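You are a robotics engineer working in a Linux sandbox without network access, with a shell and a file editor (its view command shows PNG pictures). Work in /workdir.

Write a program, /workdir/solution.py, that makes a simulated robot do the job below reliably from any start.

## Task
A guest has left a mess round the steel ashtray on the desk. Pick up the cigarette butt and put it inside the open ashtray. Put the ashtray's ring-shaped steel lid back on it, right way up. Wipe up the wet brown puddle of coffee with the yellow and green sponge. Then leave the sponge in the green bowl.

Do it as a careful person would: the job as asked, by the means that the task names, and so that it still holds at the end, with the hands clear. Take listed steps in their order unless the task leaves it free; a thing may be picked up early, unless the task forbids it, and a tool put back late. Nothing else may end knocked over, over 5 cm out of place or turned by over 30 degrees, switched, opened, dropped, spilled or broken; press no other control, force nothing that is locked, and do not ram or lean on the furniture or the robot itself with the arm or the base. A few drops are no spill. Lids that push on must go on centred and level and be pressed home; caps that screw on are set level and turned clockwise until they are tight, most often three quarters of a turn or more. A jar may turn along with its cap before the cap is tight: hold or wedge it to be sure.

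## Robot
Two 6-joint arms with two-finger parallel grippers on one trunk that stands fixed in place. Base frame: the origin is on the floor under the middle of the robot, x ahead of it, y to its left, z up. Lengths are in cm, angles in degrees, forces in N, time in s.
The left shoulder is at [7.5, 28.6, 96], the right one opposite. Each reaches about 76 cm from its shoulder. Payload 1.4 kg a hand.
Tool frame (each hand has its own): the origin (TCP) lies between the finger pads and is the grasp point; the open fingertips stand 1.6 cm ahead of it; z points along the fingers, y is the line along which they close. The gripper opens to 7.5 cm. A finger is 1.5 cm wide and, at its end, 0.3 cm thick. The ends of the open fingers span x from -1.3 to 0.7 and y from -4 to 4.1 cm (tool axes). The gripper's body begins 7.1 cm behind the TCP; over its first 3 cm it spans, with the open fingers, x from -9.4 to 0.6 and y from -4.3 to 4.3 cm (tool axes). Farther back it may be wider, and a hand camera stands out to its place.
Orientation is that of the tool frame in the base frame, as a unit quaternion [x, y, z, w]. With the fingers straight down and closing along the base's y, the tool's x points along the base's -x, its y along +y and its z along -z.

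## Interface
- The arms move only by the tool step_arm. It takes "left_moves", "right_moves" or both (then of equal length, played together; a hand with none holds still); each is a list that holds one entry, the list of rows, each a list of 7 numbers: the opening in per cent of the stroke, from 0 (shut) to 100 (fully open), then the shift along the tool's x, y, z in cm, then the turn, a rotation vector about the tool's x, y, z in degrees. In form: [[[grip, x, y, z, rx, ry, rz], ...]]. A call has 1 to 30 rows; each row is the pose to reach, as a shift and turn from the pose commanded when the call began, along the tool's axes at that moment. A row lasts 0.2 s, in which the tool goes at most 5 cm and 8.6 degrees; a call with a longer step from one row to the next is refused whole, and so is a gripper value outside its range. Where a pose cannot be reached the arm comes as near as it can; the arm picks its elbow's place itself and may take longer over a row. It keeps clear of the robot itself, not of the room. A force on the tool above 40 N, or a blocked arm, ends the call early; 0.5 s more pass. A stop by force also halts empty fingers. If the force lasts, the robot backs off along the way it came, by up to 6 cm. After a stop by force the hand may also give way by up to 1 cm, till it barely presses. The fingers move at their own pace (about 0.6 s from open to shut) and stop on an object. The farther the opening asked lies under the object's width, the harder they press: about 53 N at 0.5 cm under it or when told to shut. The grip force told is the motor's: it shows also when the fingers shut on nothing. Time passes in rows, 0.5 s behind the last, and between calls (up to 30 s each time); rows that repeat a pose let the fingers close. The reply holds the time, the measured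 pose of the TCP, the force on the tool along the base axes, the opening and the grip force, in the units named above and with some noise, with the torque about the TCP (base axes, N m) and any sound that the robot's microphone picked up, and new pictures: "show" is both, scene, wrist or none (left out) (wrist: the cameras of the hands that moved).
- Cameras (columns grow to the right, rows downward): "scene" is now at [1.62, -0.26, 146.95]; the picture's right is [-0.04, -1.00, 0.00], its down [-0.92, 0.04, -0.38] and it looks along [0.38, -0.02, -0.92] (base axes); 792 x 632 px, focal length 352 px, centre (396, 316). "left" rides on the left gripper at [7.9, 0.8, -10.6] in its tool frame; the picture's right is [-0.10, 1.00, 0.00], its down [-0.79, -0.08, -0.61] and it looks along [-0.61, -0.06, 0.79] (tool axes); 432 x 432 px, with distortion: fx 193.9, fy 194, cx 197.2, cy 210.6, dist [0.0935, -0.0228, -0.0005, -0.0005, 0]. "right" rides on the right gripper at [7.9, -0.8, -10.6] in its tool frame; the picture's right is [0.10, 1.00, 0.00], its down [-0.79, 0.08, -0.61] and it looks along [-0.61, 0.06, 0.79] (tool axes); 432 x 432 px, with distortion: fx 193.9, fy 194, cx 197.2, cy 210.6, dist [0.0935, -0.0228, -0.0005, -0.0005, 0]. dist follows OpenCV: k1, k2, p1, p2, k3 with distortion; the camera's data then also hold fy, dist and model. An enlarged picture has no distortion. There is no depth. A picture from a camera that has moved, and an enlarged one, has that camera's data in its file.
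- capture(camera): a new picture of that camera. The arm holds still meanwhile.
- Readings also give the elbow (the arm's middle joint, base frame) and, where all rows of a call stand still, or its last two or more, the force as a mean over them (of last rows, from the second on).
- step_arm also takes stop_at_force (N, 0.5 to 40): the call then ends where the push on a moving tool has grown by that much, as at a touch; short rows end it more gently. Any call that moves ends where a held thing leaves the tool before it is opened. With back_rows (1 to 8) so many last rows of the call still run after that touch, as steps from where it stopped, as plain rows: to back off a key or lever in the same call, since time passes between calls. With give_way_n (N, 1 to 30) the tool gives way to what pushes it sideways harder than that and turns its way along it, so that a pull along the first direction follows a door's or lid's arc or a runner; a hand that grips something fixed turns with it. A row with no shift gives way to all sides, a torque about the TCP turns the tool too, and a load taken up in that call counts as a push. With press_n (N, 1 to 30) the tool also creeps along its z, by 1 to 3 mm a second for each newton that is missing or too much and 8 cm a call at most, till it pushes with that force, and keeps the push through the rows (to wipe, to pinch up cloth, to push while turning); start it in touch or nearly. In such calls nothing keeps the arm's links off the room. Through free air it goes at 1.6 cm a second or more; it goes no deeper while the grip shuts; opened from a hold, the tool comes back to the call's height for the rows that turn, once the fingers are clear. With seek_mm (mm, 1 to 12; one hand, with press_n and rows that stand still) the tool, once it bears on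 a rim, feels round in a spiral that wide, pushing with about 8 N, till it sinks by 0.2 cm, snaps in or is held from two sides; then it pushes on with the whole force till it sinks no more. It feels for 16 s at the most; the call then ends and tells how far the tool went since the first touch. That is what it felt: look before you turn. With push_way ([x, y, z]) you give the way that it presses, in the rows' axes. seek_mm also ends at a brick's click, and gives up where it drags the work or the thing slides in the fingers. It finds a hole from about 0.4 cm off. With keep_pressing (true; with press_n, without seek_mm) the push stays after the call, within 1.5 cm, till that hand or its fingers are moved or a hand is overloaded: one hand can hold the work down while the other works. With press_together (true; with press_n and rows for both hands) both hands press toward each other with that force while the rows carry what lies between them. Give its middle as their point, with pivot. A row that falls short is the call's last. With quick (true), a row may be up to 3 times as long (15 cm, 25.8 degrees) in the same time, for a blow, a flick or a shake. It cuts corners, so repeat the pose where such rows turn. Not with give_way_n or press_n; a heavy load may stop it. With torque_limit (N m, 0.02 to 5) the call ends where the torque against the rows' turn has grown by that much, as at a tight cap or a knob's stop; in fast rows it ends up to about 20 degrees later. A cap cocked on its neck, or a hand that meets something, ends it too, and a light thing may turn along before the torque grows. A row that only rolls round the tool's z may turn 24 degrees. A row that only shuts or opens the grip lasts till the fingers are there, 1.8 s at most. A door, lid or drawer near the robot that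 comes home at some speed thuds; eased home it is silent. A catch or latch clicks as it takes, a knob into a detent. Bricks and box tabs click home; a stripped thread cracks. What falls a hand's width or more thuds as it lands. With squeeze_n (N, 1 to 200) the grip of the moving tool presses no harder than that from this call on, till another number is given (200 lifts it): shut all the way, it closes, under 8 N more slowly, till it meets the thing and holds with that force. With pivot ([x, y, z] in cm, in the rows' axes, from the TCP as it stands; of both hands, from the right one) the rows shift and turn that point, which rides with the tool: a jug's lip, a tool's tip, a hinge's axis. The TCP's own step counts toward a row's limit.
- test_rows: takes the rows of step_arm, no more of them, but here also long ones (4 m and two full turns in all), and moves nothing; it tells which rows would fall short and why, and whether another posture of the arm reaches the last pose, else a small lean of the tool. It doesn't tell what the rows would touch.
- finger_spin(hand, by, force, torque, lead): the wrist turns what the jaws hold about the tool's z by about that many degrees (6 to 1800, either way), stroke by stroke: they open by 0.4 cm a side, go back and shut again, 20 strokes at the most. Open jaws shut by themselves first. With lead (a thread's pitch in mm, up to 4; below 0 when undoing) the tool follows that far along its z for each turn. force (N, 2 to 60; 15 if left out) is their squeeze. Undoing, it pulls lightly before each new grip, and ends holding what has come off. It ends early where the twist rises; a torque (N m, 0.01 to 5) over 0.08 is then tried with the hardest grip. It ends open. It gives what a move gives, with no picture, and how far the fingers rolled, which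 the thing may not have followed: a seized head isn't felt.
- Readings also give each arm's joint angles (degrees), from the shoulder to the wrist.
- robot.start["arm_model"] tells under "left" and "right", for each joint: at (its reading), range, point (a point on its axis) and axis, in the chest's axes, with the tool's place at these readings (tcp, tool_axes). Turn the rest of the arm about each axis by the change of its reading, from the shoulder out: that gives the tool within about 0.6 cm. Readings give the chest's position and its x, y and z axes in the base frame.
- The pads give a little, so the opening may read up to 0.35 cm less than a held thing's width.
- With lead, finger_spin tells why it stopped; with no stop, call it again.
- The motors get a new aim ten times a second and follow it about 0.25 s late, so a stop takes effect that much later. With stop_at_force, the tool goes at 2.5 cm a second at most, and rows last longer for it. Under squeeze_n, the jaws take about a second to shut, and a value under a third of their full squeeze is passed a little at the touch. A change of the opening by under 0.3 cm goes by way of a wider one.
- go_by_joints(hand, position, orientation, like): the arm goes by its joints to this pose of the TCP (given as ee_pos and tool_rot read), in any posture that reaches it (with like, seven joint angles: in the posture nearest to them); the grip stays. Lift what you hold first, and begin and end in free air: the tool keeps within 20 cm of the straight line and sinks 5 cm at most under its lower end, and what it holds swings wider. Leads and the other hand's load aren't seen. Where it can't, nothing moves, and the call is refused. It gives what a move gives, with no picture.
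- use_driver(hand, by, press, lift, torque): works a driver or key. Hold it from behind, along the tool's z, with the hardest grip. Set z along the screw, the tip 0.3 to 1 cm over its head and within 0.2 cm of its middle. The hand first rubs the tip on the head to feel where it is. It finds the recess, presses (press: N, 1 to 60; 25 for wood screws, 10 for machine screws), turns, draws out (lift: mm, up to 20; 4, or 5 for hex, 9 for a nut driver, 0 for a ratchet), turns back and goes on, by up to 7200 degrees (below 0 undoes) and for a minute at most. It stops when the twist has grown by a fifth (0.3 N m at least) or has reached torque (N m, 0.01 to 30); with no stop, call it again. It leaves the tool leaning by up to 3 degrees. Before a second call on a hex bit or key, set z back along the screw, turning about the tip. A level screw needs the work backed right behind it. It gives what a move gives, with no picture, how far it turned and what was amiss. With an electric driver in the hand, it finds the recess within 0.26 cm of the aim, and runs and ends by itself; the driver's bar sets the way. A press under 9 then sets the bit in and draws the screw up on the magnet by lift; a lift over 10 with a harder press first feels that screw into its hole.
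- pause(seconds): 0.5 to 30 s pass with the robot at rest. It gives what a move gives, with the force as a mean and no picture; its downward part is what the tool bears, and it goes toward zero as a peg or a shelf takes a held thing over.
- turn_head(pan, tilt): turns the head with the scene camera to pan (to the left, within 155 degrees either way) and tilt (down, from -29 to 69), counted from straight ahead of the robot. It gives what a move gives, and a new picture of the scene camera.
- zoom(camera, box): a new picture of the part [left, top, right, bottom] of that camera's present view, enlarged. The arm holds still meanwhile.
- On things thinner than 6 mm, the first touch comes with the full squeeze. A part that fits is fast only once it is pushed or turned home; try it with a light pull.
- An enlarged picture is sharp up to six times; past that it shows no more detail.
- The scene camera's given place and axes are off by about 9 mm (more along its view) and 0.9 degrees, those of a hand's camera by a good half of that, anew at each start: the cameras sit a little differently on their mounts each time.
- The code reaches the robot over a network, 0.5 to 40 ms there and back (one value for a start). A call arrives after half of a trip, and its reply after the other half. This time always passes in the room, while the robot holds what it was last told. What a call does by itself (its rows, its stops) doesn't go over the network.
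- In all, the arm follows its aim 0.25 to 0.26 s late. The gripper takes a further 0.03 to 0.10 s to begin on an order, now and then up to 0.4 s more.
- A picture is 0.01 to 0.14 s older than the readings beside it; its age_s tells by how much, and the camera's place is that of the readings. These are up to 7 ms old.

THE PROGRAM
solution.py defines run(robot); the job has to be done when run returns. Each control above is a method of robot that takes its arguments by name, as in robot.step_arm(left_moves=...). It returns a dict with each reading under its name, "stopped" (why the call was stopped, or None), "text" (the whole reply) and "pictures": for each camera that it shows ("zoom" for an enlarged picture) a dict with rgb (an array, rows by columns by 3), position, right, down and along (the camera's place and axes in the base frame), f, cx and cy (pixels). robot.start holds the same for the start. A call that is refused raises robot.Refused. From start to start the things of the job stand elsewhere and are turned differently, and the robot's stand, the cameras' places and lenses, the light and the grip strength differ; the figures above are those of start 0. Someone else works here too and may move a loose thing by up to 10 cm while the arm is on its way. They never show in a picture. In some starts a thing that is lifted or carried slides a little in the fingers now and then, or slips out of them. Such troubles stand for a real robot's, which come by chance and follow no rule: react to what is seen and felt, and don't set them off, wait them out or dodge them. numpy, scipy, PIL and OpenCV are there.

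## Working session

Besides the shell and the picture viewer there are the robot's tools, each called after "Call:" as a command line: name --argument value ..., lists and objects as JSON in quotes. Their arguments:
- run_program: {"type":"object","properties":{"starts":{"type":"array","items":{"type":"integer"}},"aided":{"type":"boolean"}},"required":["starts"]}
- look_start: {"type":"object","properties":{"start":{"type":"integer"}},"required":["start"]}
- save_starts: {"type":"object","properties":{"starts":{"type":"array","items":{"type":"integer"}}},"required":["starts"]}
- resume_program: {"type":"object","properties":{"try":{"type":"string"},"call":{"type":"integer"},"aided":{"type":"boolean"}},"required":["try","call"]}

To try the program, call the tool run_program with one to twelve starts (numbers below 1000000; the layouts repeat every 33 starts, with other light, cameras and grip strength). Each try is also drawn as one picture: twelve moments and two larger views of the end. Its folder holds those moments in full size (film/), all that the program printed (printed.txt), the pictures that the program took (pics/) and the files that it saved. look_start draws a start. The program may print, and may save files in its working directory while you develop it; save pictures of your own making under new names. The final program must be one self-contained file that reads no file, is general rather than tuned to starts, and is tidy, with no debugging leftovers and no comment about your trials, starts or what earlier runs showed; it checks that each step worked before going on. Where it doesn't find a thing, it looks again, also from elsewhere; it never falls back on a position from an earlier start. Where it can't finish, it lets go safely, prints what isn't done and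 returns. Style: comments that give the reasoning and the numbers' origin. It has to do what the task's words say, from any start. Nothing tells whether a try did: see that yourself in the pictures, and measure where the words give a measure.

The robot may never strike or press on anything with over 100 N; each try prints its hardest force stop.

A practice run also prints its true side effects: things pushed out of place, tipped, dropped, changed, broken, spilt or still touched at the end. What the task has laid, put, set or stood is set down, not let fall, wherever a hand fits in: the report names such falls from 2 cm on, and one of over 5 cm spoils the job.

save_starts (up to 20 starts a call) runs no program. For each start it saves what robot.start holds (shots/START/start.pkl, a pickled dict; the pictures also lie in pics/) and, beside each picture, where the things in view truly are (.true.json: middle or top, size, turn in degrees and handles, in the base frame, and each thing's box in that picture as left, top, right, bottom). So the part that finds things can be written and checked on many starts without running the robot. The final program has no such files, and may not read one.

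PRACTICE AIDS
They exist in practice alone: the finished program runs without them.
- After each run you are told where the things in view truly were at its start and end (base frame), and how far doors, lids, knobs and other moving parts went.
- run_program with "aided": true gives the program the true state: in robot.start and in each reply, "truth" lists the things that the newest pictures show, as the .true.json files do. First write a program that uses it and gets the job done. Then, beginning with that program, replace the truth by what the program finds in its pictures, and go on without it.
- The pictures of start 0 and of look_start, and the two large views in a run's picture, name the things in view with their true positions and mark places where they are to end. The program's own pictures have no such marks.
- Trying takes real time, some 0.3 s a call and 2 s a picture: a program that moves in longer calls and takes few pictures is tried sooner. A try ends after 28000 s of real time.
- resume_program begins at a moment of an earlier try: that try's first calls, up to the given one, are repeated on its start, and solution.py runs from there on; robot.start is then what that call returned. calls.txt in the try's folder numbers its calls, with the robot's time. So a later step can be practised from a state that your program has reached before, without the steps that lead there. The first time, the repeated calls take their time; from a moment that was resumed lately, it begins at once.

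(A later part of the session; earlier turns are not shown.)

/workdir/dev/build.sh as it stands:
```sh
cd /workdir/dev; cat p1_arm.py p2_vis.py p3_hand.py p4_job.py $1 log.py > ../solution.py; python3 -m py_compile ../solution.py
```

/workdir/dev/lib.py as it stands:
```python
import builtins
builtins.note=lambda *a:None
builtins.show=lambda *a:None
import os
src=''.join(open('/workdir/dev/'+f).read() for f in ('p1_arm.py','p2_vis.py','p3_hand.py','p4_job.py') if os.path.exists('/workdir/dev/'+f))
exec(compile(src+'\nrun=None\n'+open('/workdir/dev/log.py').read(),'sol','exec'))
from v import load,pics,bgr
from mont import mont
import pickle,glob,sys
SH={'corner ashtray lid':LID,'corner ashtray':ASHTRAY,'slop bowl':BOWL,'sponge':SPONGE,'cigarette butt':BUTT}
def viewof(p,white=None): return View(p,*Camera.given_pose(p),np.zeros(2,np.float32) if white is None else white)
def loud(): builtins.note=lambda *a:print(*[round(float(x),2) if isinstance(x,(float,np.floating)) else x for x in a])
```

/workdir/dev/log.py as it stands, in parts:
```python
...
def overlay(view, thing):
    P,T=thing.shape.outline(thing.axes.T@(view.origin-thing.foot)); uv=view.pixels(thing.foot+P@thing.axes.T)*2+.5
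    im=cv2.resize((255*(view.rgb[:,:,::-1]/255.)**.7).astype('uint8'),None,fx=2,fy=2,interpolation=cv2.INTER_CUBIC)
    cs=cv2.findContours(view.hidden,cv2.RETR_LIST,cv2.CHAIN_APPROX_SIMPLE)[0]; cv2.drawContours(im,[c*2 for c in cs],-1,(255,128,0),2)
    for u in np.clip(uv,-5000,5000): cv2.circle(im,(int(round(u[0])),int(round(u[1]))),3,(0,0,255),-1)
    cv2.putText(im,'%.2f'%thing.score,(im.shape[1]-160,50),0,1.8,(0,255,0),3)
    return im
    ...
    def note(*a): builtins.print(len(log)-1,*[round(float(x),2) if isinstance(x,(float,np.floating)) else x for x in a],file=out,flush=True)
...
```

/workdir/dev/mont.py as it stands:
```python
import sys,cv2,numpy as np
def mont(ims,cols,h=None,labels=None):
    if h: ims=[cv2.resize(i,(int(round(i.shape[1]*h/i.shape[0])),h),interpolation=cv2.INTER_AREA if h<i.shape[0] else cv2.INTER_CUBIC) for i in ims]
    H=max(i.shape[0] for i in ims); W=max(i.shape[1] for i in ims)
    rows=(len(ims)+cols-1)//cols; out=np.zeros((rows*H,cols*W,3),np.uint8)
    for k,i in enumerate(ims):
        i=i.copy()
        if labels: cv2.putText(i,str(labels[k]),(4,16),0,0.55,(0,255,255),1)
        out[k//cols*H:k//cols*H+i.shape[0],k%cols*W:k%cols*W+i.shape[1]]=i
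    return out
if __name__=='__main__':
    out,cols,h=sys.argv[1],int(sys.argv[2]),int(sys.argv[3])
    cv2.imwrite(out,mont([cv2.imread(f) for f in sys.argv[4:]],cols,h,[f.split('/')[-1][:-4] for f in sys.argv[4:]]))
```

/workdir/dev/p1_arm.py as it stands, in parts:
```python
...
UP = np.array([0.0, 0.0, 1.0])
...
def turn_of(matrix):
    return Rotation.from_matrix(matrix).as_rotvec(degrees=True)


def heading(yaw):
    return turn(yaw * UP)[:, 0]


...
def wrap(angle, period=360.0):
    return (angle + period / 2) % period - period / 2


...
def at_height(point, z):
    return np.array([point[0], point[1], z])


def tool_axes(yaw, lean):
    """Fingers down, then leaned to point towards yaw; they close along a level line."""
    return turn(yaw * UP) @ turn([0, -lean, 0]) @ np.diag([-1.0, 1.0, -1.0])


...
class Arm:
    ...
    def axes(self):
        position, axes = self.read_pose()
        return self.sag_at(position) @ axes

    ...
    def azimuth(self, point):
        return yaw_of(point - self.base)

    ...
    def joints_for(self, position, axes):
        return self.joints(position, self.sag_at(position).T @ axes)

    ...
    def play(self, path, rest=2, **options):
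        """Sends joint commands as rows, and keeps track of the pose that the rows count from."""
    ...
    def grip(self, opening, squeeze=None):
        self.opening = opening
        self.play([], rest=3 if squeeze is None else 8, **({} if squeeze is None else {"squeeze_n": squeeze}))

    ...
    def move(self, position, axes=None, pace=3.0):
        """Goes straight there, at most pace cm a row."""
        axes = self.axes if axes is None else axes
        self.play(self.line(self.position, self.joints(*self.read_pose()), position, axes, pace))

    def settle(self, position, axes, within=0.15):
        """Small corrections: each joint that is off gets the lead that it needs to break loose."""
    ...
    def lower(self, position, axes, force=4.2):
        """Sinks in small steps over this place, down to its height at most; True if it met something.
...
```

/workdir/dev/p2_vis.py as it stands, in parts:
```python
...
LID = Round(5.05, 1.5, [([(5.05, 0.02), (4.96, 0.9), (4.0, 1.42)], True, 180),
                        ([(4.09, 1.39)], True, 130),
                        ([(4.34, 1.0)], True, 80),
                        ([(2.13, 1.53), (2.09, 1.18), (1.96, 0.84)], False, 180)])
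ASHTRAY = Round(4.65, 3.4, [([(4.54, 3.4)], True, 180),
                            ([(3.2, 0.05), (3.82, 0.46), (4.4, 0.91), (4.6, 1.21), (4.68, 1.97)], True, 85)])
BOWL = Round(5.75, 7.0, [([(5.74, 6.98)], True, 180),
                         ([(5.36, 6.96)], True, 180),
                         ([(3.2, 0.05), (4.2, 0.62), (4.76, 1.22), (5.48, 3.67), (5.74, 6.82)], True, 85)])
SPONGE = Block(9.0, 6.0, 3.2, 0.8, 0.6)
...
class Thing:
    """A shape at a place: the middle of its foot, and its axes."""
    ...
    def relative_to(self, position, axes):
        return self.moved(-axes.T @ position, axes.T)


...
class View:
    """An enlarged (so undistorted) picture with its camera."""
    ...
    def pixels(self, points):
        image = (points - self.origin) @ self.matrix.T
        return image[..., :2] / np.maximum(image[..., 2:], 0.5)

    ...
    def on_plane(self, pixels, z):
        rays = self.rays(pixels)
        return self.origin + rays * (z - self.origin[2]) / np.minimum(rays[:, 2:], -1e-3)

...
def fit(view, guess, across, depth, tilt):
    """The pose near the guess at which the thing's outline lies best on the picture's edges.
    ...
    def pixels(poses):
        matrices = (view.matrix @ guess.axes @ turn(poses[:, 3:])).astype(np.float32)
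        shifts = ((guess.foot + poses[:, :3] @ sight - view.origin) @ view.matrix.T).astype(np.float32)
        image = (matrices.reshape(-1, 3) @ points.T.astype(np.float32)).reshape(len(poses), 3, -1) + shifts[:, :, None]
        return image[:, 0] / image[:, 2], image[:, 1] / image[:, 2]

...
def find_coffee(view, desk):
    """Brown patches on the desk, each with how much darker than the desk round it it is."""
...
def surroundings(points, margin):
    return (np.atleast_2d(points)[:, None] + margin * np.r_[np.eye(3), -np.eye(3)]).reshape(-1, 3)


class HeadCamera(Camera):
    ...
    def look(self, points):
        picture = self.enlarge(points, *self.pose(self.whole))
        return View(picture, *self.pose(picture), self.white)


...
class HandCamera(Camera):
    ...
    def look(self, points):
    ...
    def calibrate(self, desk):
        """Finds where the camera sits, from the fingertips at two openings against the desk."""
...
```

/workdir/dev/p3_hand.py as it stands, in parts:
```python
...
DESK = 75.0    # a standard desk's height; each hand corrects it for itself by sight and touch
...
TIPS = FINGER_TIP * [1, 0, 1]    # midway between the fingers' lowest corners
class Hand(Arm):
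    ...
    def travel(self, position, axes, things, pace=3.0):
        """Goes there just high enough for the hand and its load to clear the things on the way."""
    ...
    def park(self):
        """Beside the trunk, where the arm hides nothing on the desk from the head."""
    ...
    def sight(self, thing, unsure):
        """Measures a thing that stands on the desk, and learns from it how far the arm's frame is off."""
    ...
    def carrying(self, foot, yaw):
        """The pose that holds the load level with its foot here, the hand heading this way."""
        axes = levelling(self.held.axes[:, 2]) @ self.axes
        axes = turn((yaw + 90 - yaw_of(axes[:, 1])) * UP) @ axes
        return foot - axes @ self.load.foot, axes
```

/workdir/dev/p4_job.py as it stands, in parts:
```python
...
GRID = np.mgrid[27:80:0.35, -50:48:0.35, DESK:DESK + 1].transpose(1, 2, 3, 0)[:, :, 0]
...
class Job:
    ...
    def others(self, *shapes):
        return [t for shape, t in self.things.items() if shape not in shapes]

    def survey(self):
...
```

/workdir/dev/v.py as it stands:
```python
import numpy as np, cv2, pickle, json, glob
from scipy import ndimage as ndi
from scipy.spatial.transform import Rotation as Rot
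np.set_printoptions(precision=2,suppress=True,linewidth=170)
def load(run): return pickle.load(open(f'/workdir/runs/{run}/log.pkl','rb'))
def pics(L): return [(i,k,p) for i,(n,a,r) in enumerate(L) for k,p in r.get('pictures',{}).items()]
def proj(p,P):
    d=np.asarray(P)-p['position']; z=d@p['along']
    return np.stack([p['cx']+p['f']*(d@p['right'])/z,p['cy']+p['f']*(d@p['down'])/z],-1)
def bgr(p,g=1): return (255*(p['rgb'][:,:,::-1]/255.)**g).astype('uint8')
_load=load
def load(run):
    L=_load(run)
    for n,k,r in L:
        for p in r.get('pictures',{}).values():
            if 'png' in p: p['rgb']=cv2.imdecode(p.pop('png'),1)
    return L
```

```bash
cd /workdir/runs; cut -c1-170 006_start1/notes.txt | grep -v '^\(left\|right\|chest\|head\)' ; echo; grep -v 'butt?\|tip ' 006_start7/notes.txt | cut -c1-170 | sed -n '/plan lid/,$p'
```

```text
5   fit 0 bowl head [59.94 19.78 75.45] n [-1.77 -3.47] d [-0.31  0.13  0.45] s 0.88 true [60.9, 18.7, 78.7] 3
6   fit 1 lid head [34.54 -5.34 74.18] n [-0.36 -0.38] d [ 0.19 -0.14 -0.82] s 0.81 true [35.0, -6.3, 75.7] 0
7   fit 2 ashtray head [ 47.57 -19.45  74.45] n [-1.24  0.48] d [ 0.27 -0.25 -0.55] s 0.79 true [48.1, -20.4, 76.7] 0
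8   fit 3 sponge head [31.18 12.58 78.89] n [2.43 2.57] d [-1.79 -0.92  3.89] s 0.95 true [33.8, 12.6, 76.6] None
8    butt? [ 35.52 -18.6   75.35] 1.58 0.62 0.08 [4.92 5.25] 0.3 0.53
9    butt? [ 35.43 -18.63  75.35] 2.03 0.77 0.11 [4.9  5.23] 0.34 0.69
9 advance -0.67
12   fit 4 bowl head [59.58 19.79 75.96] n [-1.74 -3.47] d [-0.67 -0.21  0.96] s 0.91 true [60.9, 18.7, 78.7] 3
13   fit 5 lid head [34.09 -5.33 74.89] n [-0.14 -0.55] d [ 0.09 -0.13 -0.11] s 0.83 true [35.0, -6.3, 75.7] 0
14   fit 6 ashtray head [ 46.88 -19.25  75.52] n [-0.81 -0.48] d [-0.42  0.3   0.52] s 0.79 true [48.1, -20.4, 76.7] 0
15   fit 7 sponge head [30.79 12.58 79.45] n [2.46 2.47] d [-2.03 -1.04  4.45] s 0.95 true [33.8, 12.6, 76.6] None
15    butt? [ 35.35 -18.75  75.35] 1.58 0.65 0.08 [4.88 5.21] 0.31 0.53
16    butt? [ 35.29 -18.78  75.35] 2.05 0.78 0.11 [4.9  5.24] 0.33 0.69
16 plan butt 0.01 right [ 19.05  34.99 111.15  33.87   0.    13.34]
19    tip 91 0.24 15.4 98.4
19    tip 94 0.28 17.75 123.86
21    tip 125 0.2 16.95 115.24
21    tip 127 0.22 21.47 125.99
21 mount right [ 0.58  0.08  0.67  0.24  0.12 -0.61] [ 0.41  0.33  0.08 -0.68 -0.54  0.11  0.07  0.12]
23    butt? [ 35.83 -20.27  75.35] 2.07 0.81 0.2 [4.17 4.81] 0.38 0.7
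23 sight [ 35.54 -20.31  75.  ] shift [ 0.55 -1.5   0.  ] sag [0. 0. 0.]
25    butt? [ 36.12 -20.26  75.35] 2.07 0.79 -0.14 [4.16 4.73] 0.38 0.71
25 sight [ 35.83 -20.29  75.  ] shift [ 0.84 -1.48  0.  ] sag [0. 0. 0.]
27    lower 78.5 [-0.25 -0.11 78.51] [-2.48 -0.67  1.2 ]
28    lower 78.2 [-0.22 -0.09 78.25] [-2.45  0.2   1.44]
29    lower 77.9 [-0.03 -0.01 78.05] [-1.02  0.32  1.65]
30    lower 77.6 [ 0.04 -0.01 77.71] [-1.64  0.13  1.89]
31    lower 77.3 [ 0.06  0.   77.37] [-0.75 -0.45  1.87]
32    lower 77.0 [ 0.11  0.07 77.14] [-0.51  0.06  1.81]
33    lower 76.7 [ 0.16  0.03 76.88] [-0.77  0.33  2.  ]
34    lower 76.4 [ 0.21  0.07 76.64] [-0.47  0.46  3.65]
35    lower 76.1 [ 0.2   0.07 76.63] [0.22 0.76 4.59]
36    lower 75.8 [ 0.2   0.07 76.63] [-0.04  0.55  6.54]
37    butt? [ 36.28 -20.13  75.38] 2.1 0.78 -0.05 [3.68 4.83] 0.37 0.68
37 sight [ 35.98 -20.17  75.03] shift [ 0.99 -1.36  0.03] sag [0. 0. 0.]
37 butt off [-0.04  0.04  0.  ] 0.04 1.35
38 take 0.66 [ 36.54 -20.38  76.61] [1.3  0.41 5.91]
41   fit 8 ashtray hand [ 47.65 -20.92  75.19] n [4.1  1.39] d [-0.54 -0.17  0.16] s 0.74 true [48.1, -20.4, 76.7] 0
41 sight [ 47.65 -20.92  75.19] shift [ 0.46 -1.53  0.19] sag [0. 0. 0.]
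43   fit 9 ashtray hand [ 47.72 -20.83  75.12] n [3.76 1.05] d [ 0.08  0.08 -0.08] s 0.75 true [48.1, -20.4, 76.7] 0
43 sight [ 47.72 -20.83  75.12] shift [ 0.53 -1.45  0.12] sag [0. 0. 0.]
45    lower 78.04 [-0.02  0.03 77.97] [0.15 0.31 1.63]
46    lower 77.74 [-0.1  -0.01 77.71] [0.01 0.53 1.73]
47    lower 77.44 [-0.08 -0.   77.34] [1.27 0.59 1.61]
48    lower 77.14 [-0.05 -0.   77.13] [-0.58  0.76  1.98]
52   fit 10 ashtray hand [ 47.59 -20.76  75.2 ] n [3.65 1.51] d [-0.13  0.08  0.08] s 0.77 true [48.0, -20.3, 76.7] 0
52 sight [ 47.59 -20.76  75.2 ] shift [ 0.4  -1.37  0.2 ] sag [0. 0. 0.]
57   fit 11 bowl head [59.6  19.8  75.95] n [-1.73 -3.52] d [-0.65 -0.2   0.95] s 0.91 true [60.9, 18.7, 78.7] 3
58   fit 12 lid head [34.1  -5.34 74.86] n [-0.12 -0.41] d [ 0.1  -0.14 -0.14] s 0.83 true [35.0, -6.3, 75.7] 0
59   fit 13 ashtray head [ 46.76 -19.1   75.62] n [-0.65 -0.31] d [-0.54  0.1   0.62] s 0.81 true [48.0, -20.3, 76.7] 0
60   fit 14 sponge head [30.79 12.56 79.47] n [2.3  2.86] d [-2.03 -1.05  4.47] s 0.94 true [33.8, 12.6, 76.6] None
60    butt? [ 47.33 -19.74  75.35] 1.99 1.17 0.93 [3.52 4.95] 0.31 0.54
61    butt? [ 47.21 -19.77  75.35] 2.18 0.89 1.06 [3.63 5.1 ] 0.35 0.65
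61 plan lid 0.03 right [0.45 3.5  1.6 ] 10 [np.float64(37.34362894110558), np.float64(10.631004890035157)]
63   fit 15 lid hand [34.73 -7.08 74.63] n [3.02 1.8 ] d [ 0.29 -0.38 -0.57] s 0.74 true [35.0, -6.3, 75.7] 0
63 sight [35.17 -6.82 74.61] shift [ 1.13 -1.49 -0.39] sag [-0.17 -3.51 -0.  ]
65   fit 16 lid hand [35.29 -6.9  74.73] n [-0.55  0.28] d [ 0.12 -0.08  0.12] s 0.7 true [35.0, -6.3, 75.7] 0
65 sight [35.25 -6.88 74.77] shift [ 1.21 -1.55 -0.23] sag [ 0.37 -3.2  -0.02]
67    lower 76.86 [-0.14 -0.01 77.  ] [-1.25 -0.76  2.34]
68    lower 76.56 [-0.11 -0.03 76.68] [0.03 0.04 2.41]
69    lower 76.26 [-0.11 -0.04 76.65] [-1.31 -0.87  4.16]
70   fit 17 lid hand [35.2  -6.97 74.83] n [1.61 0.9 ] d [-0.05 -0.09  0.06] s 0.64 true [35.0, -6.3, 75.7] 0
70 sight [35.25 -6.94 74.81] shift [ 1.21 -1.61 -0.19] sag [ 0.25 -5.05 -0.01]
70 lid off [ 0.06 -0.05 -0.17]
71 take 3.41 [37.33 -9.51 76.57] [-0.4  -0.02  3.14]
72   fit 18 lid hand [35.88 -6.45 74.84] n [-0.59 -0.45] d [0.63 0.49 0.03] s 0.63 true [35.6, -5.9, 75.8] 0
72 load [-0.34  3.3   1.84] [-0.19  0.   -0.98] 3.41
74   fit 19 lid hand [35.68 -6.48 77.  ] n [-0.92 -1.11] d [ 0.    0.05 -0.06] s 0.66 true [35.4, -6.0, 77.9] 1
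74 load [-0.36  3.34  1.91] [-0.17  0.   -0.98] 3.41
75 STOP t: 85.5
stopped in row 5 (right hand): the held thing left the tool; the commanded pose is now the measured one
76 PRINT stopped in row 5 (right hand): the held thing left the tool; the commanded pose is now the measured one
76 cpu 10.93

65 plan lid 0.17 right [0.45 3.5  1.6 ] 25 [np.float64(34.47310829013877), np.float64(14.89077163040426)]
67   fit 15 lid hand [41.64 -0.43 75.55] n [-2.64 -1.18] d [-0.4   0.42 -0.22] s 0.77 true [41.5, -1.7, 75.7] 0
67 sight [41.28 -0.6  75.59] shift [-0.4   1.05  0.59] sag [0.52 2.85 0.  ]
69   fit 16 lid hand [41.29 -0.53 75.6 ] n [ 0.07 -0.53] d [0.02 0.06 0.01] s 0.71 true [41.5, -1.7, 75.7] 0
69 sight [41.3  -0.57 75.57] shift [-0.38  1.07  0.57] sag [ 0.05  3.09 -0.01]
71    lower 77.76 [ 0.   -0.1  77.75] [0.11 0.31 2.71]
72    lower 77.46 [ 0.   -0.12 77.4 ] [0.93 0.31 2.25]
73   fit 17 lid hand [41.33 -0.63 75.61] n [-0.06 -0.27] d [ 0.03 -0.06  0.04] s 0.66 true [41.5, -1.7, 75.7] 0
73 sight [41.33 -0.63 75.6 ] shift [-0.35  1.01  0.6 ] sag [-0.14  3.3  -0.02]
73 lid off [ 0.02  0.07 -0.14]
74 take 3.34 [43.05 -3.66 77.38] [-2.21 -1.6   2.09]
75   fit 18 lid hand [41.65 -0.52 75.59] n [ 0.29 -0.38] d [ 0.32  0.11 -0.01] s 0.66 true [41.8, -1.7, 75.8] 0
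75 load [0.19 3.39 1.87] [-0.42 -0.01 -0.91] 3.34
77   fit 19 lid hand [41.59 -0.79 77.58] n [0.68 0.2 ] d [-0.03 -0.04  0.03] s 0.73 true [41.7, -1.8, 77.6] 1
77 load [0.22 3.36 1.82] [-0.42 -0.01 -0.91] 3.33
80   fit 20 lid hand [ 57.57 -11.21  83.02] n [ 0.42 -0.09] d [ 0.01  0.01 -0.  ] s 0.62 true [57.3, -11.6, 83.2] 0
80 load [0.21 3.37 1.83] [-0.42 -0.01 -0.91] 3.33
81   fit 21 ashtray hand [ 58.01 -12.2   75.12] n [2.37 4.9 ] d [ 0.3  -1.02 -0.48] s 0.67 true [57.9, -12.2, 76.7] 0
81 sight [ 58.01 -12.2   75.12] shift [-0.05 -0.01  0.12] sag [-0.14  3.3  -0.02]
83 settled [-0.11  0.03 -0.1 ] [-0.03  0.41  0.04]
84   fit 22 lid hand [ 57.88 -12.16  81.42] n [0.33 0.05] d [-0.  0. -0.] s 0.64 true [57.6, -12.5, 81.7] 0
84 load [0.21 3.38 1.83] [-0.42 -0.01 -0.91] 3.33
85   fit 23 ashtray hand [ 57.86 -12.05  75.55] n [2.05 1.28] d [-0.14  0.14  0.43] s 0.65 true [57.9, -12.2, 76.7] 0
85 sight [ 57.86 -12.05  75.55] shift [-0.2   0.13  0.55] sag [-0.14  3.3  -0.02]
87 settled [-0.06 -0.06  0.02] [-0.05  0.33  0.04]
88   fit 24 lid hand [ 57.8  -12.1   79.96] n [0.33 0.09] d [ 0.01  0.01 -0.01] s 0.63 true [57.6, -12.6, 80.2] 0
88 load [0.2  3.38 1.84] [-0.42 -0.01 -0.91] 3.33
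89   fit 25 ashtray hand [ 57.45 -12.38  75.96] n [ 2.58 -1.62] d [-0.41 -0.33  0.42] s 0.53 true [57.9, -12.2, 76.7] 0
89 sight [ 57.45 -12.38  75.96] shift [-0.61 -0.2   0.96] sag [-0.14  3.3  -0.02]
94 settled [0.04 0.04 0.17] [-0.15 -0.01  0.01]
95    lower 81.53 [-0.06 -0.03 81.44] [-3.06 -1.01  1.12]
96    lower 81.23 [ 0.06  0.   81.33] [-0.03 -0.38  1.24]
97    lower 80.93 [ 0.1   0.02 81.22] [-1.71 -0.48  2.  ]
98    lower 80.63 [ 0.13  0.03 80.9 ] [ 0.07 -0.09  1.71]
99    lower 80.33 [ 0.18  0.06 80.66] [-0.89 -0.03  2.04]
100    lower 80.03 [ 0.27  0.08 80.6 ] [ 0.42 -0.02  2.19]
101    lower 79.73 [ 0.35  0.12 80.53] [0.81 0.24 3.48]
102    lower 79.43 [ 0.41  0.14 80.51] [-1.13 -0.27  4.1 ]
103    lower 79.13 [ 0.58  0.18 80.43] [0.37 0.18 4.04]
104    lower 78.83 [ 0.66  0.23 80.24] [-0.44 -0.27  4.57]
105    lower 78.53 [ 0.68  0.23 80.21] [-0.56 -0.43  4.79]
106    lower 78.23 [ 0.73  0.32 80.14] [-1.61 -0.89  6.05]
107   fit 26 lid hand [ 58.17 -12.    78.61] n [-0.48 -4.05] d [-0.05  0.04  0.24] s 0.62 true [58.0, -12.7, 78.9] 4
107 load [0.13 3.43 1.61] [-0.42 -0.07 -0.9 ] 3.28
108   fit 27 ashtray hand [ 57.54 -12.17  75.85] n [ 1.23 -2.01] d [ 0.08  0.21 -0.11] s 0.46 true [58.1, -12.1, 76.7] 0
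108 sight [ 57.54 -12.17  75.85] shift [-0.52  0.02  0.85] sag [-0.14  3.3  -0.02]
108 seat [0.64 0.17 2.76]
113   fit 28 lid hand [ 58.25 -12.12  78.71] n [-0.34 -6.71] d [ 0.08 -0.12  0.1 ] s 0.7 true [58.0, -12.7, 78.8] 7
114   fit 29 ashtray hand [ 57.24 -12.81  75.36] n [-0.77 -1.14] d [-0.3  -0.65 -0.49] s 0.38 true [58.1, -12.1, 76.7] 0
117   fit 30 lid head [ 58.48 -12.58  77.79] n [-1.31 -6.05] d [ 0.42 -0.39  0.24] s 0.71 true [58.0, -12.7, 78.8] 7
118   fit 31 ashtray head [ 57.62 -11.82  74.48] n [-4.31  1.64] d [-0.44  0.37 -0.52] s 0.5 true [58.1, -12.1, 76.7] 0
118 cpu 15.5
```

```bash
cd /workdir/runs/006_start7; python3 ../../dev/mont.py ../../dev/a.png 4 400 fit016.jpg fit019.jpg fit021.jpg fit023.jpg fit025.jpg fit027.jpg fit028.jpg fit029.jpg
```

```text
(no output)
```

View /workdir/dev/a.png

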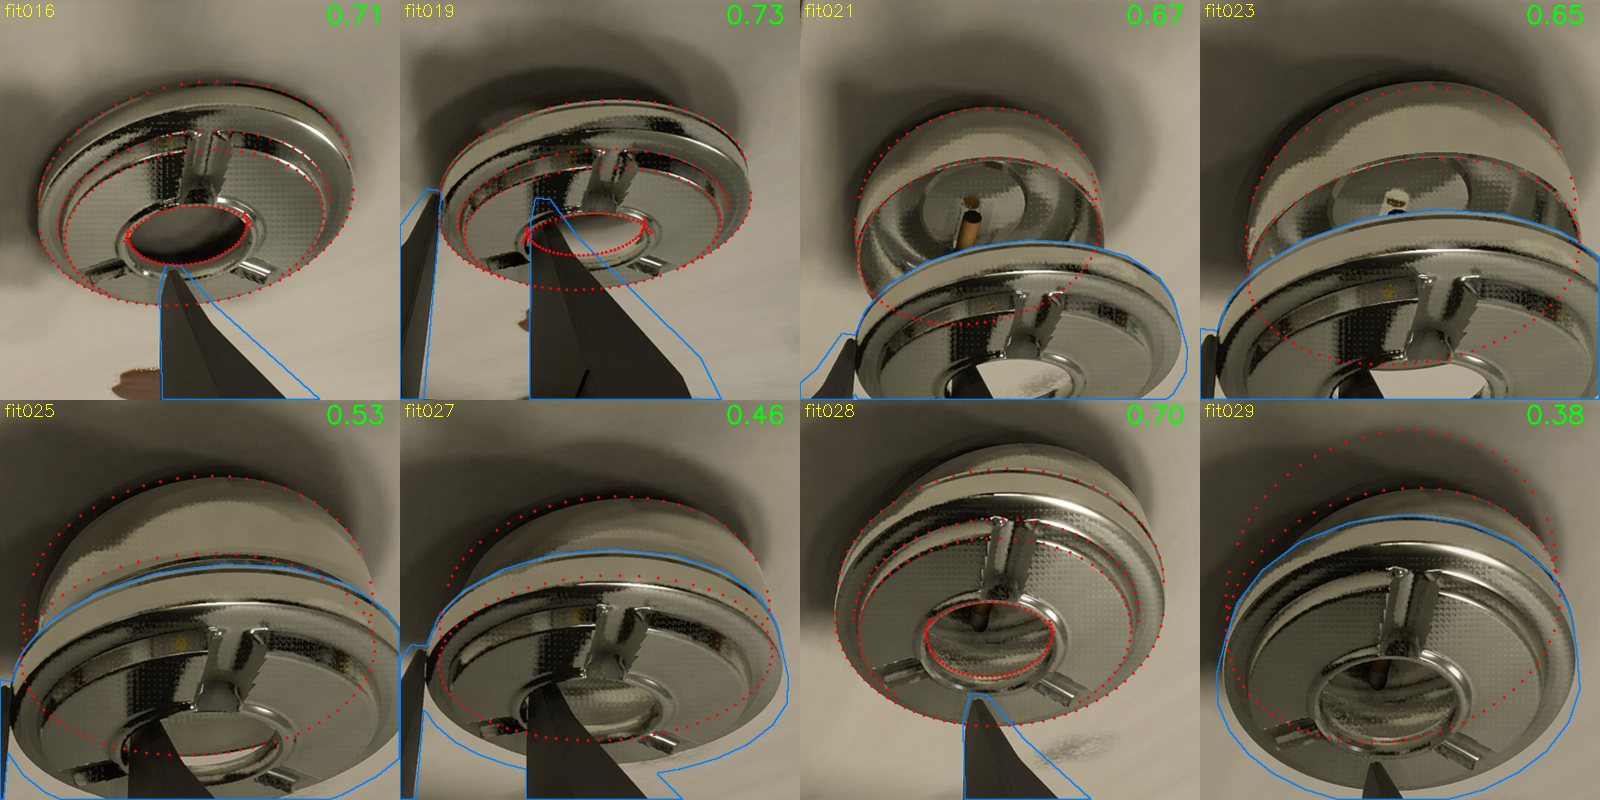

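```bash
cd /workdir/dev; grep 'ashtray' ../runs/006_start7/notes.txt | cut -c1-130 | head -7; cat > t2.py <<'E'
from lib import *
L=load('006_start7'); F=pickle.load(open('../runs/006_start7/fits.pkl','rb'))
ims=[]; np.set_printoptions(precision=2,suppress=True)
f=[f for f in F if f['name']=='corner ashtray' and f['call']<66][-1]; ash=Thing(ASHTRAY,*f['result']); print(ash.foot, f['origin'])
rim=ash.foot+ash.axes@[0,0,3.4]; ray=(rim-f['origin']); 
T={}
for i,(n,k,r) in enumerate(L):
    for t in r.get('truth',[]): T[t['name']]=t
    if i>78 and n=='zoom' and k['camera']=='scene':
        p=r['pictures']['zoom']; v=View(p,f['origin'],f['axes'],np.zeros(2))
        d=np.array(T['corner ashtray lid']['centre'])-T['corner ashtray']['centre']
        g=fit(v,Thing(LID,ash.foot+d+[0,0,1.7-.75]),.4,.4,1); ims.append(overlay(v,g))
        c=g.foot+g.axes@[0,0,.75]
        print(i,d,v.on_plane([v.pixels(c)],76.7+d[2])[0]-v.on_plane([v.pixels(rim)],78.4)[0],g.score)
cv2.imwrite('a.png',mont(ims,3,420))
E
python3 t2.py
```

```text
7   fit 2 ashtray head [ 56.25 -12.26  77.58] n [-0.57  0.75] d [-1.9   0.29  2.58] s 0.77 true [57.9, -12.2, 76.7] 0
14   fit 6 ashtray head [ 58.01 -12.25  75.06] n [-0.4   0.82] d [-0.14 -0.05  0.06] s 0.78 true [57.9, -12.2, 76.7] 0
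43   fit 8 ashtray hand [ 58.3  -11.51  75.69] n [-1.77 -0.74] d [0.73 0.61 0.78] s 0.73 true [57.9, -12.2, 76.7] 0
45   fit 9 ashtray hand [ 58.28 -11.46  75.69] n [-1.75 -0.75] d [-0.02  0.05 -0.01] s 0.74 true [57.9, -12.2, 76.7] 0
56   fit 10 ashtray hand [ 58.41 -11.47  75.77] n [-1.09 -1.2 ] d [ 0.13 -0.01  0.08] s 0.77 true [57.9, -12.2, 76.7] 0
63   fit 13 ashtray head [ 57.6  -12.08  75.62] n [-0.28  0.08] d [-0.55  0.12  0.62] s 0.78 true [57.9, -12.2, 76.7] 0
81   fit 21 ashtray hand [ 58.01 -12.2   75.12] n [2.37 4.9 ] d [ 0.3  -1.02 -0.48] s 0.67 true [57.9, -12.2, 76.7] 0
[ 57.6  -12.08  75.62] [  5.16   0.01 145.94]
82 [-0.6  0.6  6.5] [-0.49  0.65  4.8 ] 0.6142815660854924
86 [-0.3 -0.3  4.9] [-0.2 -0.3  3.2] 0.6199142840225066
90 [-0.3 -0.4  3.5] [-0.28 -0.32  1.8 ] 0.6294626077074525
109 [ 0.  -0.6  2.2] [ 0.2  -0.41  0.5 ] 0.5444666758907977
117 [-0.1 -0.6  2.1] [ 0.2  -0.42  0.4 ] 0.5797590178834022
118 [-0.1 -0.6  2.1] [ 0.21 -0.42  0.4 ] 0.5641703342118249
```

View /workdir/dev/a.png

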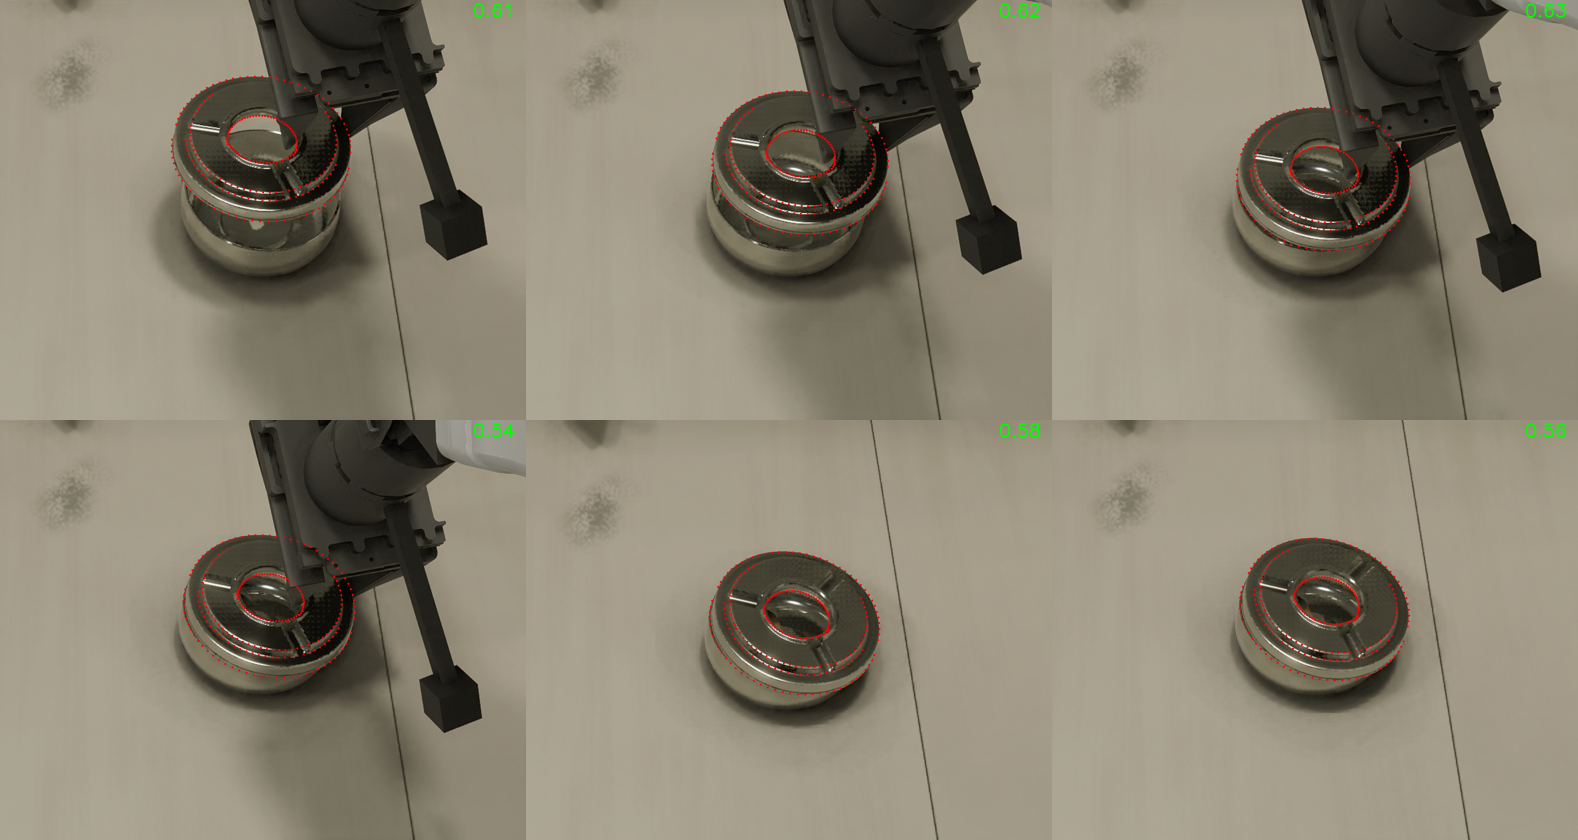

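```bash
cd /workdir/dev; cat > e5.py <<'E'

def run(robot):
    job=Job(robot); job.survey(); hand=job.hands[0]; sp=job.things[SPONGE]; bowl=job.things[BOWL]
    wide=job.head.look(GRID.reshape(-1,3)); pud=max(find_coffee(wide,DESK),key=lambda p:p.area*p.darkness)
    hand.calibrate(job.others())
    lean=25; yaw=hand.azimuth(sp.foot)+wrap(sp.yaw-hand.azimuth(sp.foot),180); axes=tool_axes(yaw,lean); hand.opening=7.5
    def pic(): job.head.look(surroundings(hand.tips,9)); hand.camera.look(surroundings(hand.tips,7))
    for h in (9,5):
        hand.travel(sp.foot+hand.camera.shift+h*UP-axes@TIPS,axes,job.others())
        seen=hand.sight(sp,1.5)
    axes=tool_axes(yaw+wrap(seen.yaw-yaw,180),lean); p=seen.foot-axes@TIPS
    hand.settle(p+4.5*UP,axes,.3); hand.move(p+2.5*UP,axes,pace=.6); hand.lower(p+.8*UP,axes)
    seen=hand.sight(sp,.5); hand.load=seen.relative_to(hand.position,hand.axes)
    for w in (6,5.5,5,4.5): hand.grip(w,20); note('grip',w,hand.width,hand.reading['left_finger_force'],hand.force)
    pic()
    hand.move(hand.position+3*UP,pace=1); pic()
    yaw=hand.azimuth(pud.middle); side=heading(yaw+90); c=pud.middle+hand.camera.shift
    p,axes=hand.carrying(c+2.5*side+2*UP,yaw); hand.travel(p,axes,job.others(SPONGE))
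    hand.lower(p-4.5*UP,axes); pic(); z=hand.command[0][2]
    for k,d in enumerate((-6,0,-6)):
        a=hand.command[0]; b=at_height(p+d*side,z)
        for u in (0,.5):
            hand.play([hand.joints_for(a+(b-a)*s,axes) for s in np.linspace(u+.1,u+.5,5)],rest=0); note('wipe',hand.position-p,hand.force,turn_of(hand.axes@axes.T))
        pic()
    hand.move(hand.position+4*UP,axes); hand.travel(*hand.carrying(sp.foot+3*UP,yaw),job.others(SPONGE)); job.head.look(surroundings(pud.middle,9)); hand.camera.look(surroundings(hand.tips,7))
    yaw=hand.azimuth(bowl.foot)
    p,axes=hand.carrying(bowl.foot+hand.camera.shift+11*UP,yaw); hand.travel(p,axes,job.others(SPONGE))
    seen=hand.sight(bowl,1.2); p,axes=hand.carrying(seen.foot+7.5*UP,yaw); hand.move(p,axes,pace=1); pic()
    hand.lower(p-6*UP,axes,5); pic()
    hand.grip(7); hand.play([],rest=4); pic(); hand.move(p+5*UP,axes,pace=1); pic()
    hand.park(); job.head.look(surroundings(bowl.body,3))
E
sh build.sh e5.py
```

```text
(no output)
```

Call:
run_program --starts '[12,14]' --aided true

```text
start 12: the program crashed; ended at 39 s after 39 calls; force stops 0; side effects: sponge is still touched; sponge was laid on the spill, not wiped over it; picture: runs/007_start12/film.png
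truly, at the start (base frame, cm): cigarette butt middle [39.3, -37.2, 75.4], turned 6.0 degrees; corner ashtray middle [59.3, -16.1, 76.7], turned 110.0 degrees; corner ashtray lid middle [40.4, -7.1, 75.7], turned 44.0 degrees; sponge middle [37.4, 19.7, 76.6]; slop bowl middle [55.4, 25.3, 78.5], turned -41.0 degrees
truly, at the end (base frame, cm): cigarette butt middle [39.3, -37.2, 75.4], turned 6.0 degrees; corner ashtray middle [59.3, -16.1, 76.7], turned 110.0 degrees; corner ashtray lid middle [40.4, -7.1, 75.7], turned 44.0 degrees; sponge middle [37.4, 19.7, 76.6]; slop bowl middle [55.4, 25.3, 78.5], turned -41.0 degrees; middle desk drawer middle [53.0, -1.5, 63.8], slid to 0.0 (shut 0.0, open 29.0); yellow flask middle [8.7, -60.7, 82.8], turned 180.0 degrees; cleaning cloth middle [73.8, 30.2, 75.5], its own corners [[62.8, 39.6, 75.3], [63.8, 18.6, 75.7], [77.1, 27.9, 75.9], [83.3, 41.6, 75.5]], 88% lying open; left desk drawer middle [53.0, 51.3, 63.8], slid to 0.0 (shut 0.0, open 29.0)
truly, parts that move: left desk drawer slides from 0 (shut) to 290 (open) mm: 0 at the start, 0 to 0 on the way, 0 at the end; middle desk drawer slides from 0 (shut) to 290 (open) mm: 0 at the start, 0 to 0 on the way, 0 at the end
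Traceback (most recent call last):
  File "solution.py", line 1035, in run
    try: _run(P())
         ~~~~^^^^^
  File "solution.py", line 986, in run
    for w in (6,5.5,5,4.5): hand.grip(w,20); note('grip',w,hand.width,hand.reading['left_finger_force'],hand.force)
                            ~~~~~~~~~^^^^^^
  File "solution.py", line 172, in grip
    self.play([], rest=3 if squeeze is None else 8, **({} if squeeze is None else {"squeeze_n": squeeze}))
    ~~~~~~~~~^^^^^^^^^^^^^^^^^^^^^^^^^^^^^^^^^^^^^^^^^^^^^^^^^^^^^^^^^^^^^^^^^^^^^^^^^^^^^^^^^^^^^^^^^^^^^
  File "solution.py", line 168, in play
    raise Trouble(why or f"the {self.name} arm fell short")
<run_path>.Trouble: stopped in row 1 (left hand): the held thing left the tool; the commanded pose is now the measured one

start 14: the program crashed; ended at 41 s after 40 calls; force stops 0; side effects: sponge is still touched; sponge was laid on the spill, not wiped over it; picture: runs/007_start14/film.png
truly, at the start (base frame, cm): cigarette butt middle [44.9, -19.0, 75.4], turned -91.0 degrees; corner ashtray middle [57.5, -11.0, 76.7], turned 99.0 degrees; corner ashtray lid middle [41.3, -6.0, 75.7], turned 167.0 degrees; sponge middle [39.6, 18.6, 76.6]; slop bowl middle [60.9, 23.6, 78.7], turned 9.0 degrees; flask cap middle [3.7, -55.7, 92.6], turned 180.0 degrees; yellow flask middle [3.7, -55.7, 82.8], turned 180.0 degrees; crumpled tissue middle [1.4, -63.4, 73.9], its own corners [[-0.3, -59.6, 76.3], [3.9, -59.4, 73.8], [4.9, -65.7, 75.7], [1.1, -66.8, 77.2]], 55% lying open; talc bottle middle [-2.4, -65.9, 78.3], turned -130.0 degrees; middle desk drawer middle [48.0, 3.5, 63.8], slid to 0.0 (shut 0.0, open 29.0); right desk drawer middle [48.4, -36.2, 64.1], slid to 0.0 (shut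 0.0, open 29.0)
truly, at the end (base frame, cm): cigarette butt middle [44.9, -19.0, 75.4], turned -91.0 degrees; corner ashtray middle [57.5, -11.0, 76.7], turned 99.0 degrees; corner ashtray lid middle [41.3, -6.0, 75.7], turned 167.0 degrees; sponge middle [39.6, 18.7, 76.6]; slop bowl middle [60.9, 23.6, 78.7], turned 9.0 degrees; middle desk drawer middle [48.0, 3.5, 63.8], slid to 0.0 (shut 0.0, open 29.0); yellow flask middle [3.7, -55.7, 82.8], turned 180.0 degrees; cleaning cloth middle [69.0, 35.0, 75.4], its own corners [[57.4, 44.4, 75.3], [59.6, 24.9, 76.6], [79.5, 25.9, 75.7], [78.2, 46.6, 75.5]], 93% lying open; crumpled tissue middle [1.4, -63.4, 73.9], its own corners [[-0.3, -59.6, 76.3], [3.9, -59.4, 73.8], [4.9, -65.7, 75.7], [1.1, -66.8, 77.2]], 55% lying open; right desk drawer middle [48.4, -36.2, 64.1], slid to 0.0 (shut 0.0, open 29.0); talc bottle middle [-2.4, -65.9, 78.3], turned -130.0 degrees
truly, parts that move: middle desk drawer slides from 0 (shut) to 290 (open) mm: 0 at the start, 0 to 0 on the way, 0 at the end; right desk drawer slides from 0 (shut) to 290 (open) mm: 0 at the start, 0 to 0 on the way, 0 at the end; left desk drawer slides from 0 (shut) to 290 (open) mm: 0 at the start, 0 to 0 on the way, 0 at the end
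Traceback (most recent call last):
  File "solution.py", line 1035, in run
    try: _run(P())
         ~~~~^^^^^
  File "solution.py", line 986, in run
    for w in (6,5.5,5,4.5): hand.grip(w,20); note('grip',w,hand.width,hand.reading['left_finger_force'],hand.force)
                            ~~~~~~~~~^^^^^^
  File "solution.py", line 172, in grip
    self.play([], rest=3 if squeeze is None else 8, **({} if squeeze is None else {"squeeze_n": squeeze}))
    ~~~~~~~~~^^^^^^^^^^^^^^^^^^^^^^^^^^^^^^^^^^^^^^^^^^^^^^^^^^^^^^^^^^^^^^^^^^^^^^^^^^^^^^^^^^^^^^^^^^^^^
  File "solution.py", line 168, in play
    raise Trouble(why or f"the {self.name} arm fell short")
<run_path>.Trouble: stopped in row 2 (left hand): the held thing left the tool; the commanded pose is now the measured one
```

```bash
cd /workdir/runs; for s in 12 14; do grep -v 'butt?\|tip \|head\|^right\|^chest\|rot\|elbow\|joint\|torque' 007_start$s/notes.txt | cut -c1-150 | sed '/Traceback/,$d'; done; cd 007_start14;  python3 ../../dev/mont.py ../../dev/a.png 4 420 fit007.jpg fit008.jpg fit009.jpg fit010.jpg
```

```text
9 advance 2.04
22 mount left [-0.57  0.01 -0.27 -0.15  0.03  0.07] [ 0.24  0.08 -0.07 -0.09 -0.35 -0.22  0.18  0.29]
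24   fit 8 sponge hand [37.76 18.52 76.24] n [-2.49  1.34] d [-1.27 -0.6   1.24] s 0.87 true [37.4, 19.7, 76.6] None
24 sight [37.76 18.52 76.24] shift [-1.27 -0.6   1.24] sag [0. 0. 0.]
27   fit 9 sponge hand [37.5  18.47 76.11] n [-3.    0.83] d [-0.26 -0.05 -0.13] s 0.88 true [37.4, 19.7, 76.6] None
27 sight [37.5  18.47 76.11] shift [-1.53 -0.66  1.11] sag [0. 0. 0.]
30    lower 79.79 [-0.07  0.06 79.85] [ 0.04 -0.07  2.1 ]
31    lower 79.49 [-0.19  0.03 79.52] [-0.12  0.66  2.53]
32    lower 79.19 [-0.18  0.05 79.24] [0.42 0.34 2.1 ]
33    lower 78.89 [-0.14  0.03 78.91] [0.06 0.22 1.89]
34    lower 78.59 [-0.11  0.05 78.65] [-0.08  0.42  2.27]
35    lower 78.29 [-0.2   0.05 78.35] [0.31 0.3  2.78]
36   fit 10 sponge hand [37.16 18.49 75.8 ] n [-3.89  0.67] d [-0.34  0.03 -0.31] s 0.79 true [37.4, 19.7, 76.6] None
36 sight [37.16 18.49 75.8 ] shift [-1.87 -0.63  0.8 ] sag [0. 0. 0.]
37 grip 6 6.05 2.2 [-0.42  0.43  1.13]
38 STOP t: 38.1
left_ee_pos: [37.03, 18.45, 78.24]
left_force: [-1.2, 2.3, 0.7]
left_mean force: [-1.2, 1.13, 1.41]
left_width: 5.87
left_finger_force: 2.0
stopped in row 1 (left hand): the held thing left the tool; the commanded pose is now the measured one
9 advance -1.06
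22 mount left [-0.23  0.68  0.64  0.06  0.19  0.13] [ 0.26 -0.25 -0.19 -0.29 -0.21  0.04  0.21  0.47]
24   fit 8 sponge hand [38.9  18.44 75.69] n [2.35 0.41] d [-0.21  0.53  0.69] s 0.9 true [39.6, 18.6, 76.6] None
24 sight [38.9  18.44 75.69] shift [-0.21  0.53  0.69] sag [0. 0. 0.]
27   fit 9 sponge hand [38.99 18.56 75.43] n [1.87 0.53] d [ 0.09  0.12 -0.26] s 0.93 true [39.6, 18.6, 76.6] None
27 sight [38.99 18.56 75.43] shift [-0.12  0.65  0.43] sag [0. 0. 0.]
30    lower 79.27 [-0.24  0.02 79.23] [-0.35 -0.9   2.03]
31    lower 78.97 [-0.24 -0.01 78.88] [ 0.21 -0.53  2.26]
32    lower 78.67 [-0.25  0.05 78.62] [-0.58 -0.48  2.58]
33    lower 78.37 [-0.22  0.03 78.26] [-0.6  -0.24  2.66]
34    lower 78.07 [-0.2   0.08 77.96] [-0.76 -0.65  1.92]
35    lower 77.77 [-0.15  0.09 77.67] [-0.64 -0.46  2.3 ]
36   fit 10 sponge hand [39.13 18.66 75.12] n [1.05 0.15] d [ 0.13  0.1  -0.3 ] s 0.85 true [39.6, 18.6, 76.6] None
36 sight [39.13 18.66 75.12] shift [0.01 0.75 0.12] sag [0. 0. 0.]
37 grip 6 6.32 0.1 [-0.54 -0.19  1.55]
38 grip 5.5 5.53 3.8 [-0.51 -0.12  1.56]
39 STOP t: 39.5
left_ee_pos: [38.63, 18.63, 77.67]
left_force: [2.1, -1.8, 0.1]
left_mean force: [-0.63, -0.44, 1.83]
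left_width: 5.35
left_finger_force: 2.9
stopped in row 2 (left hand): the held thing left the tool; the commanded pose is now the measured one
```

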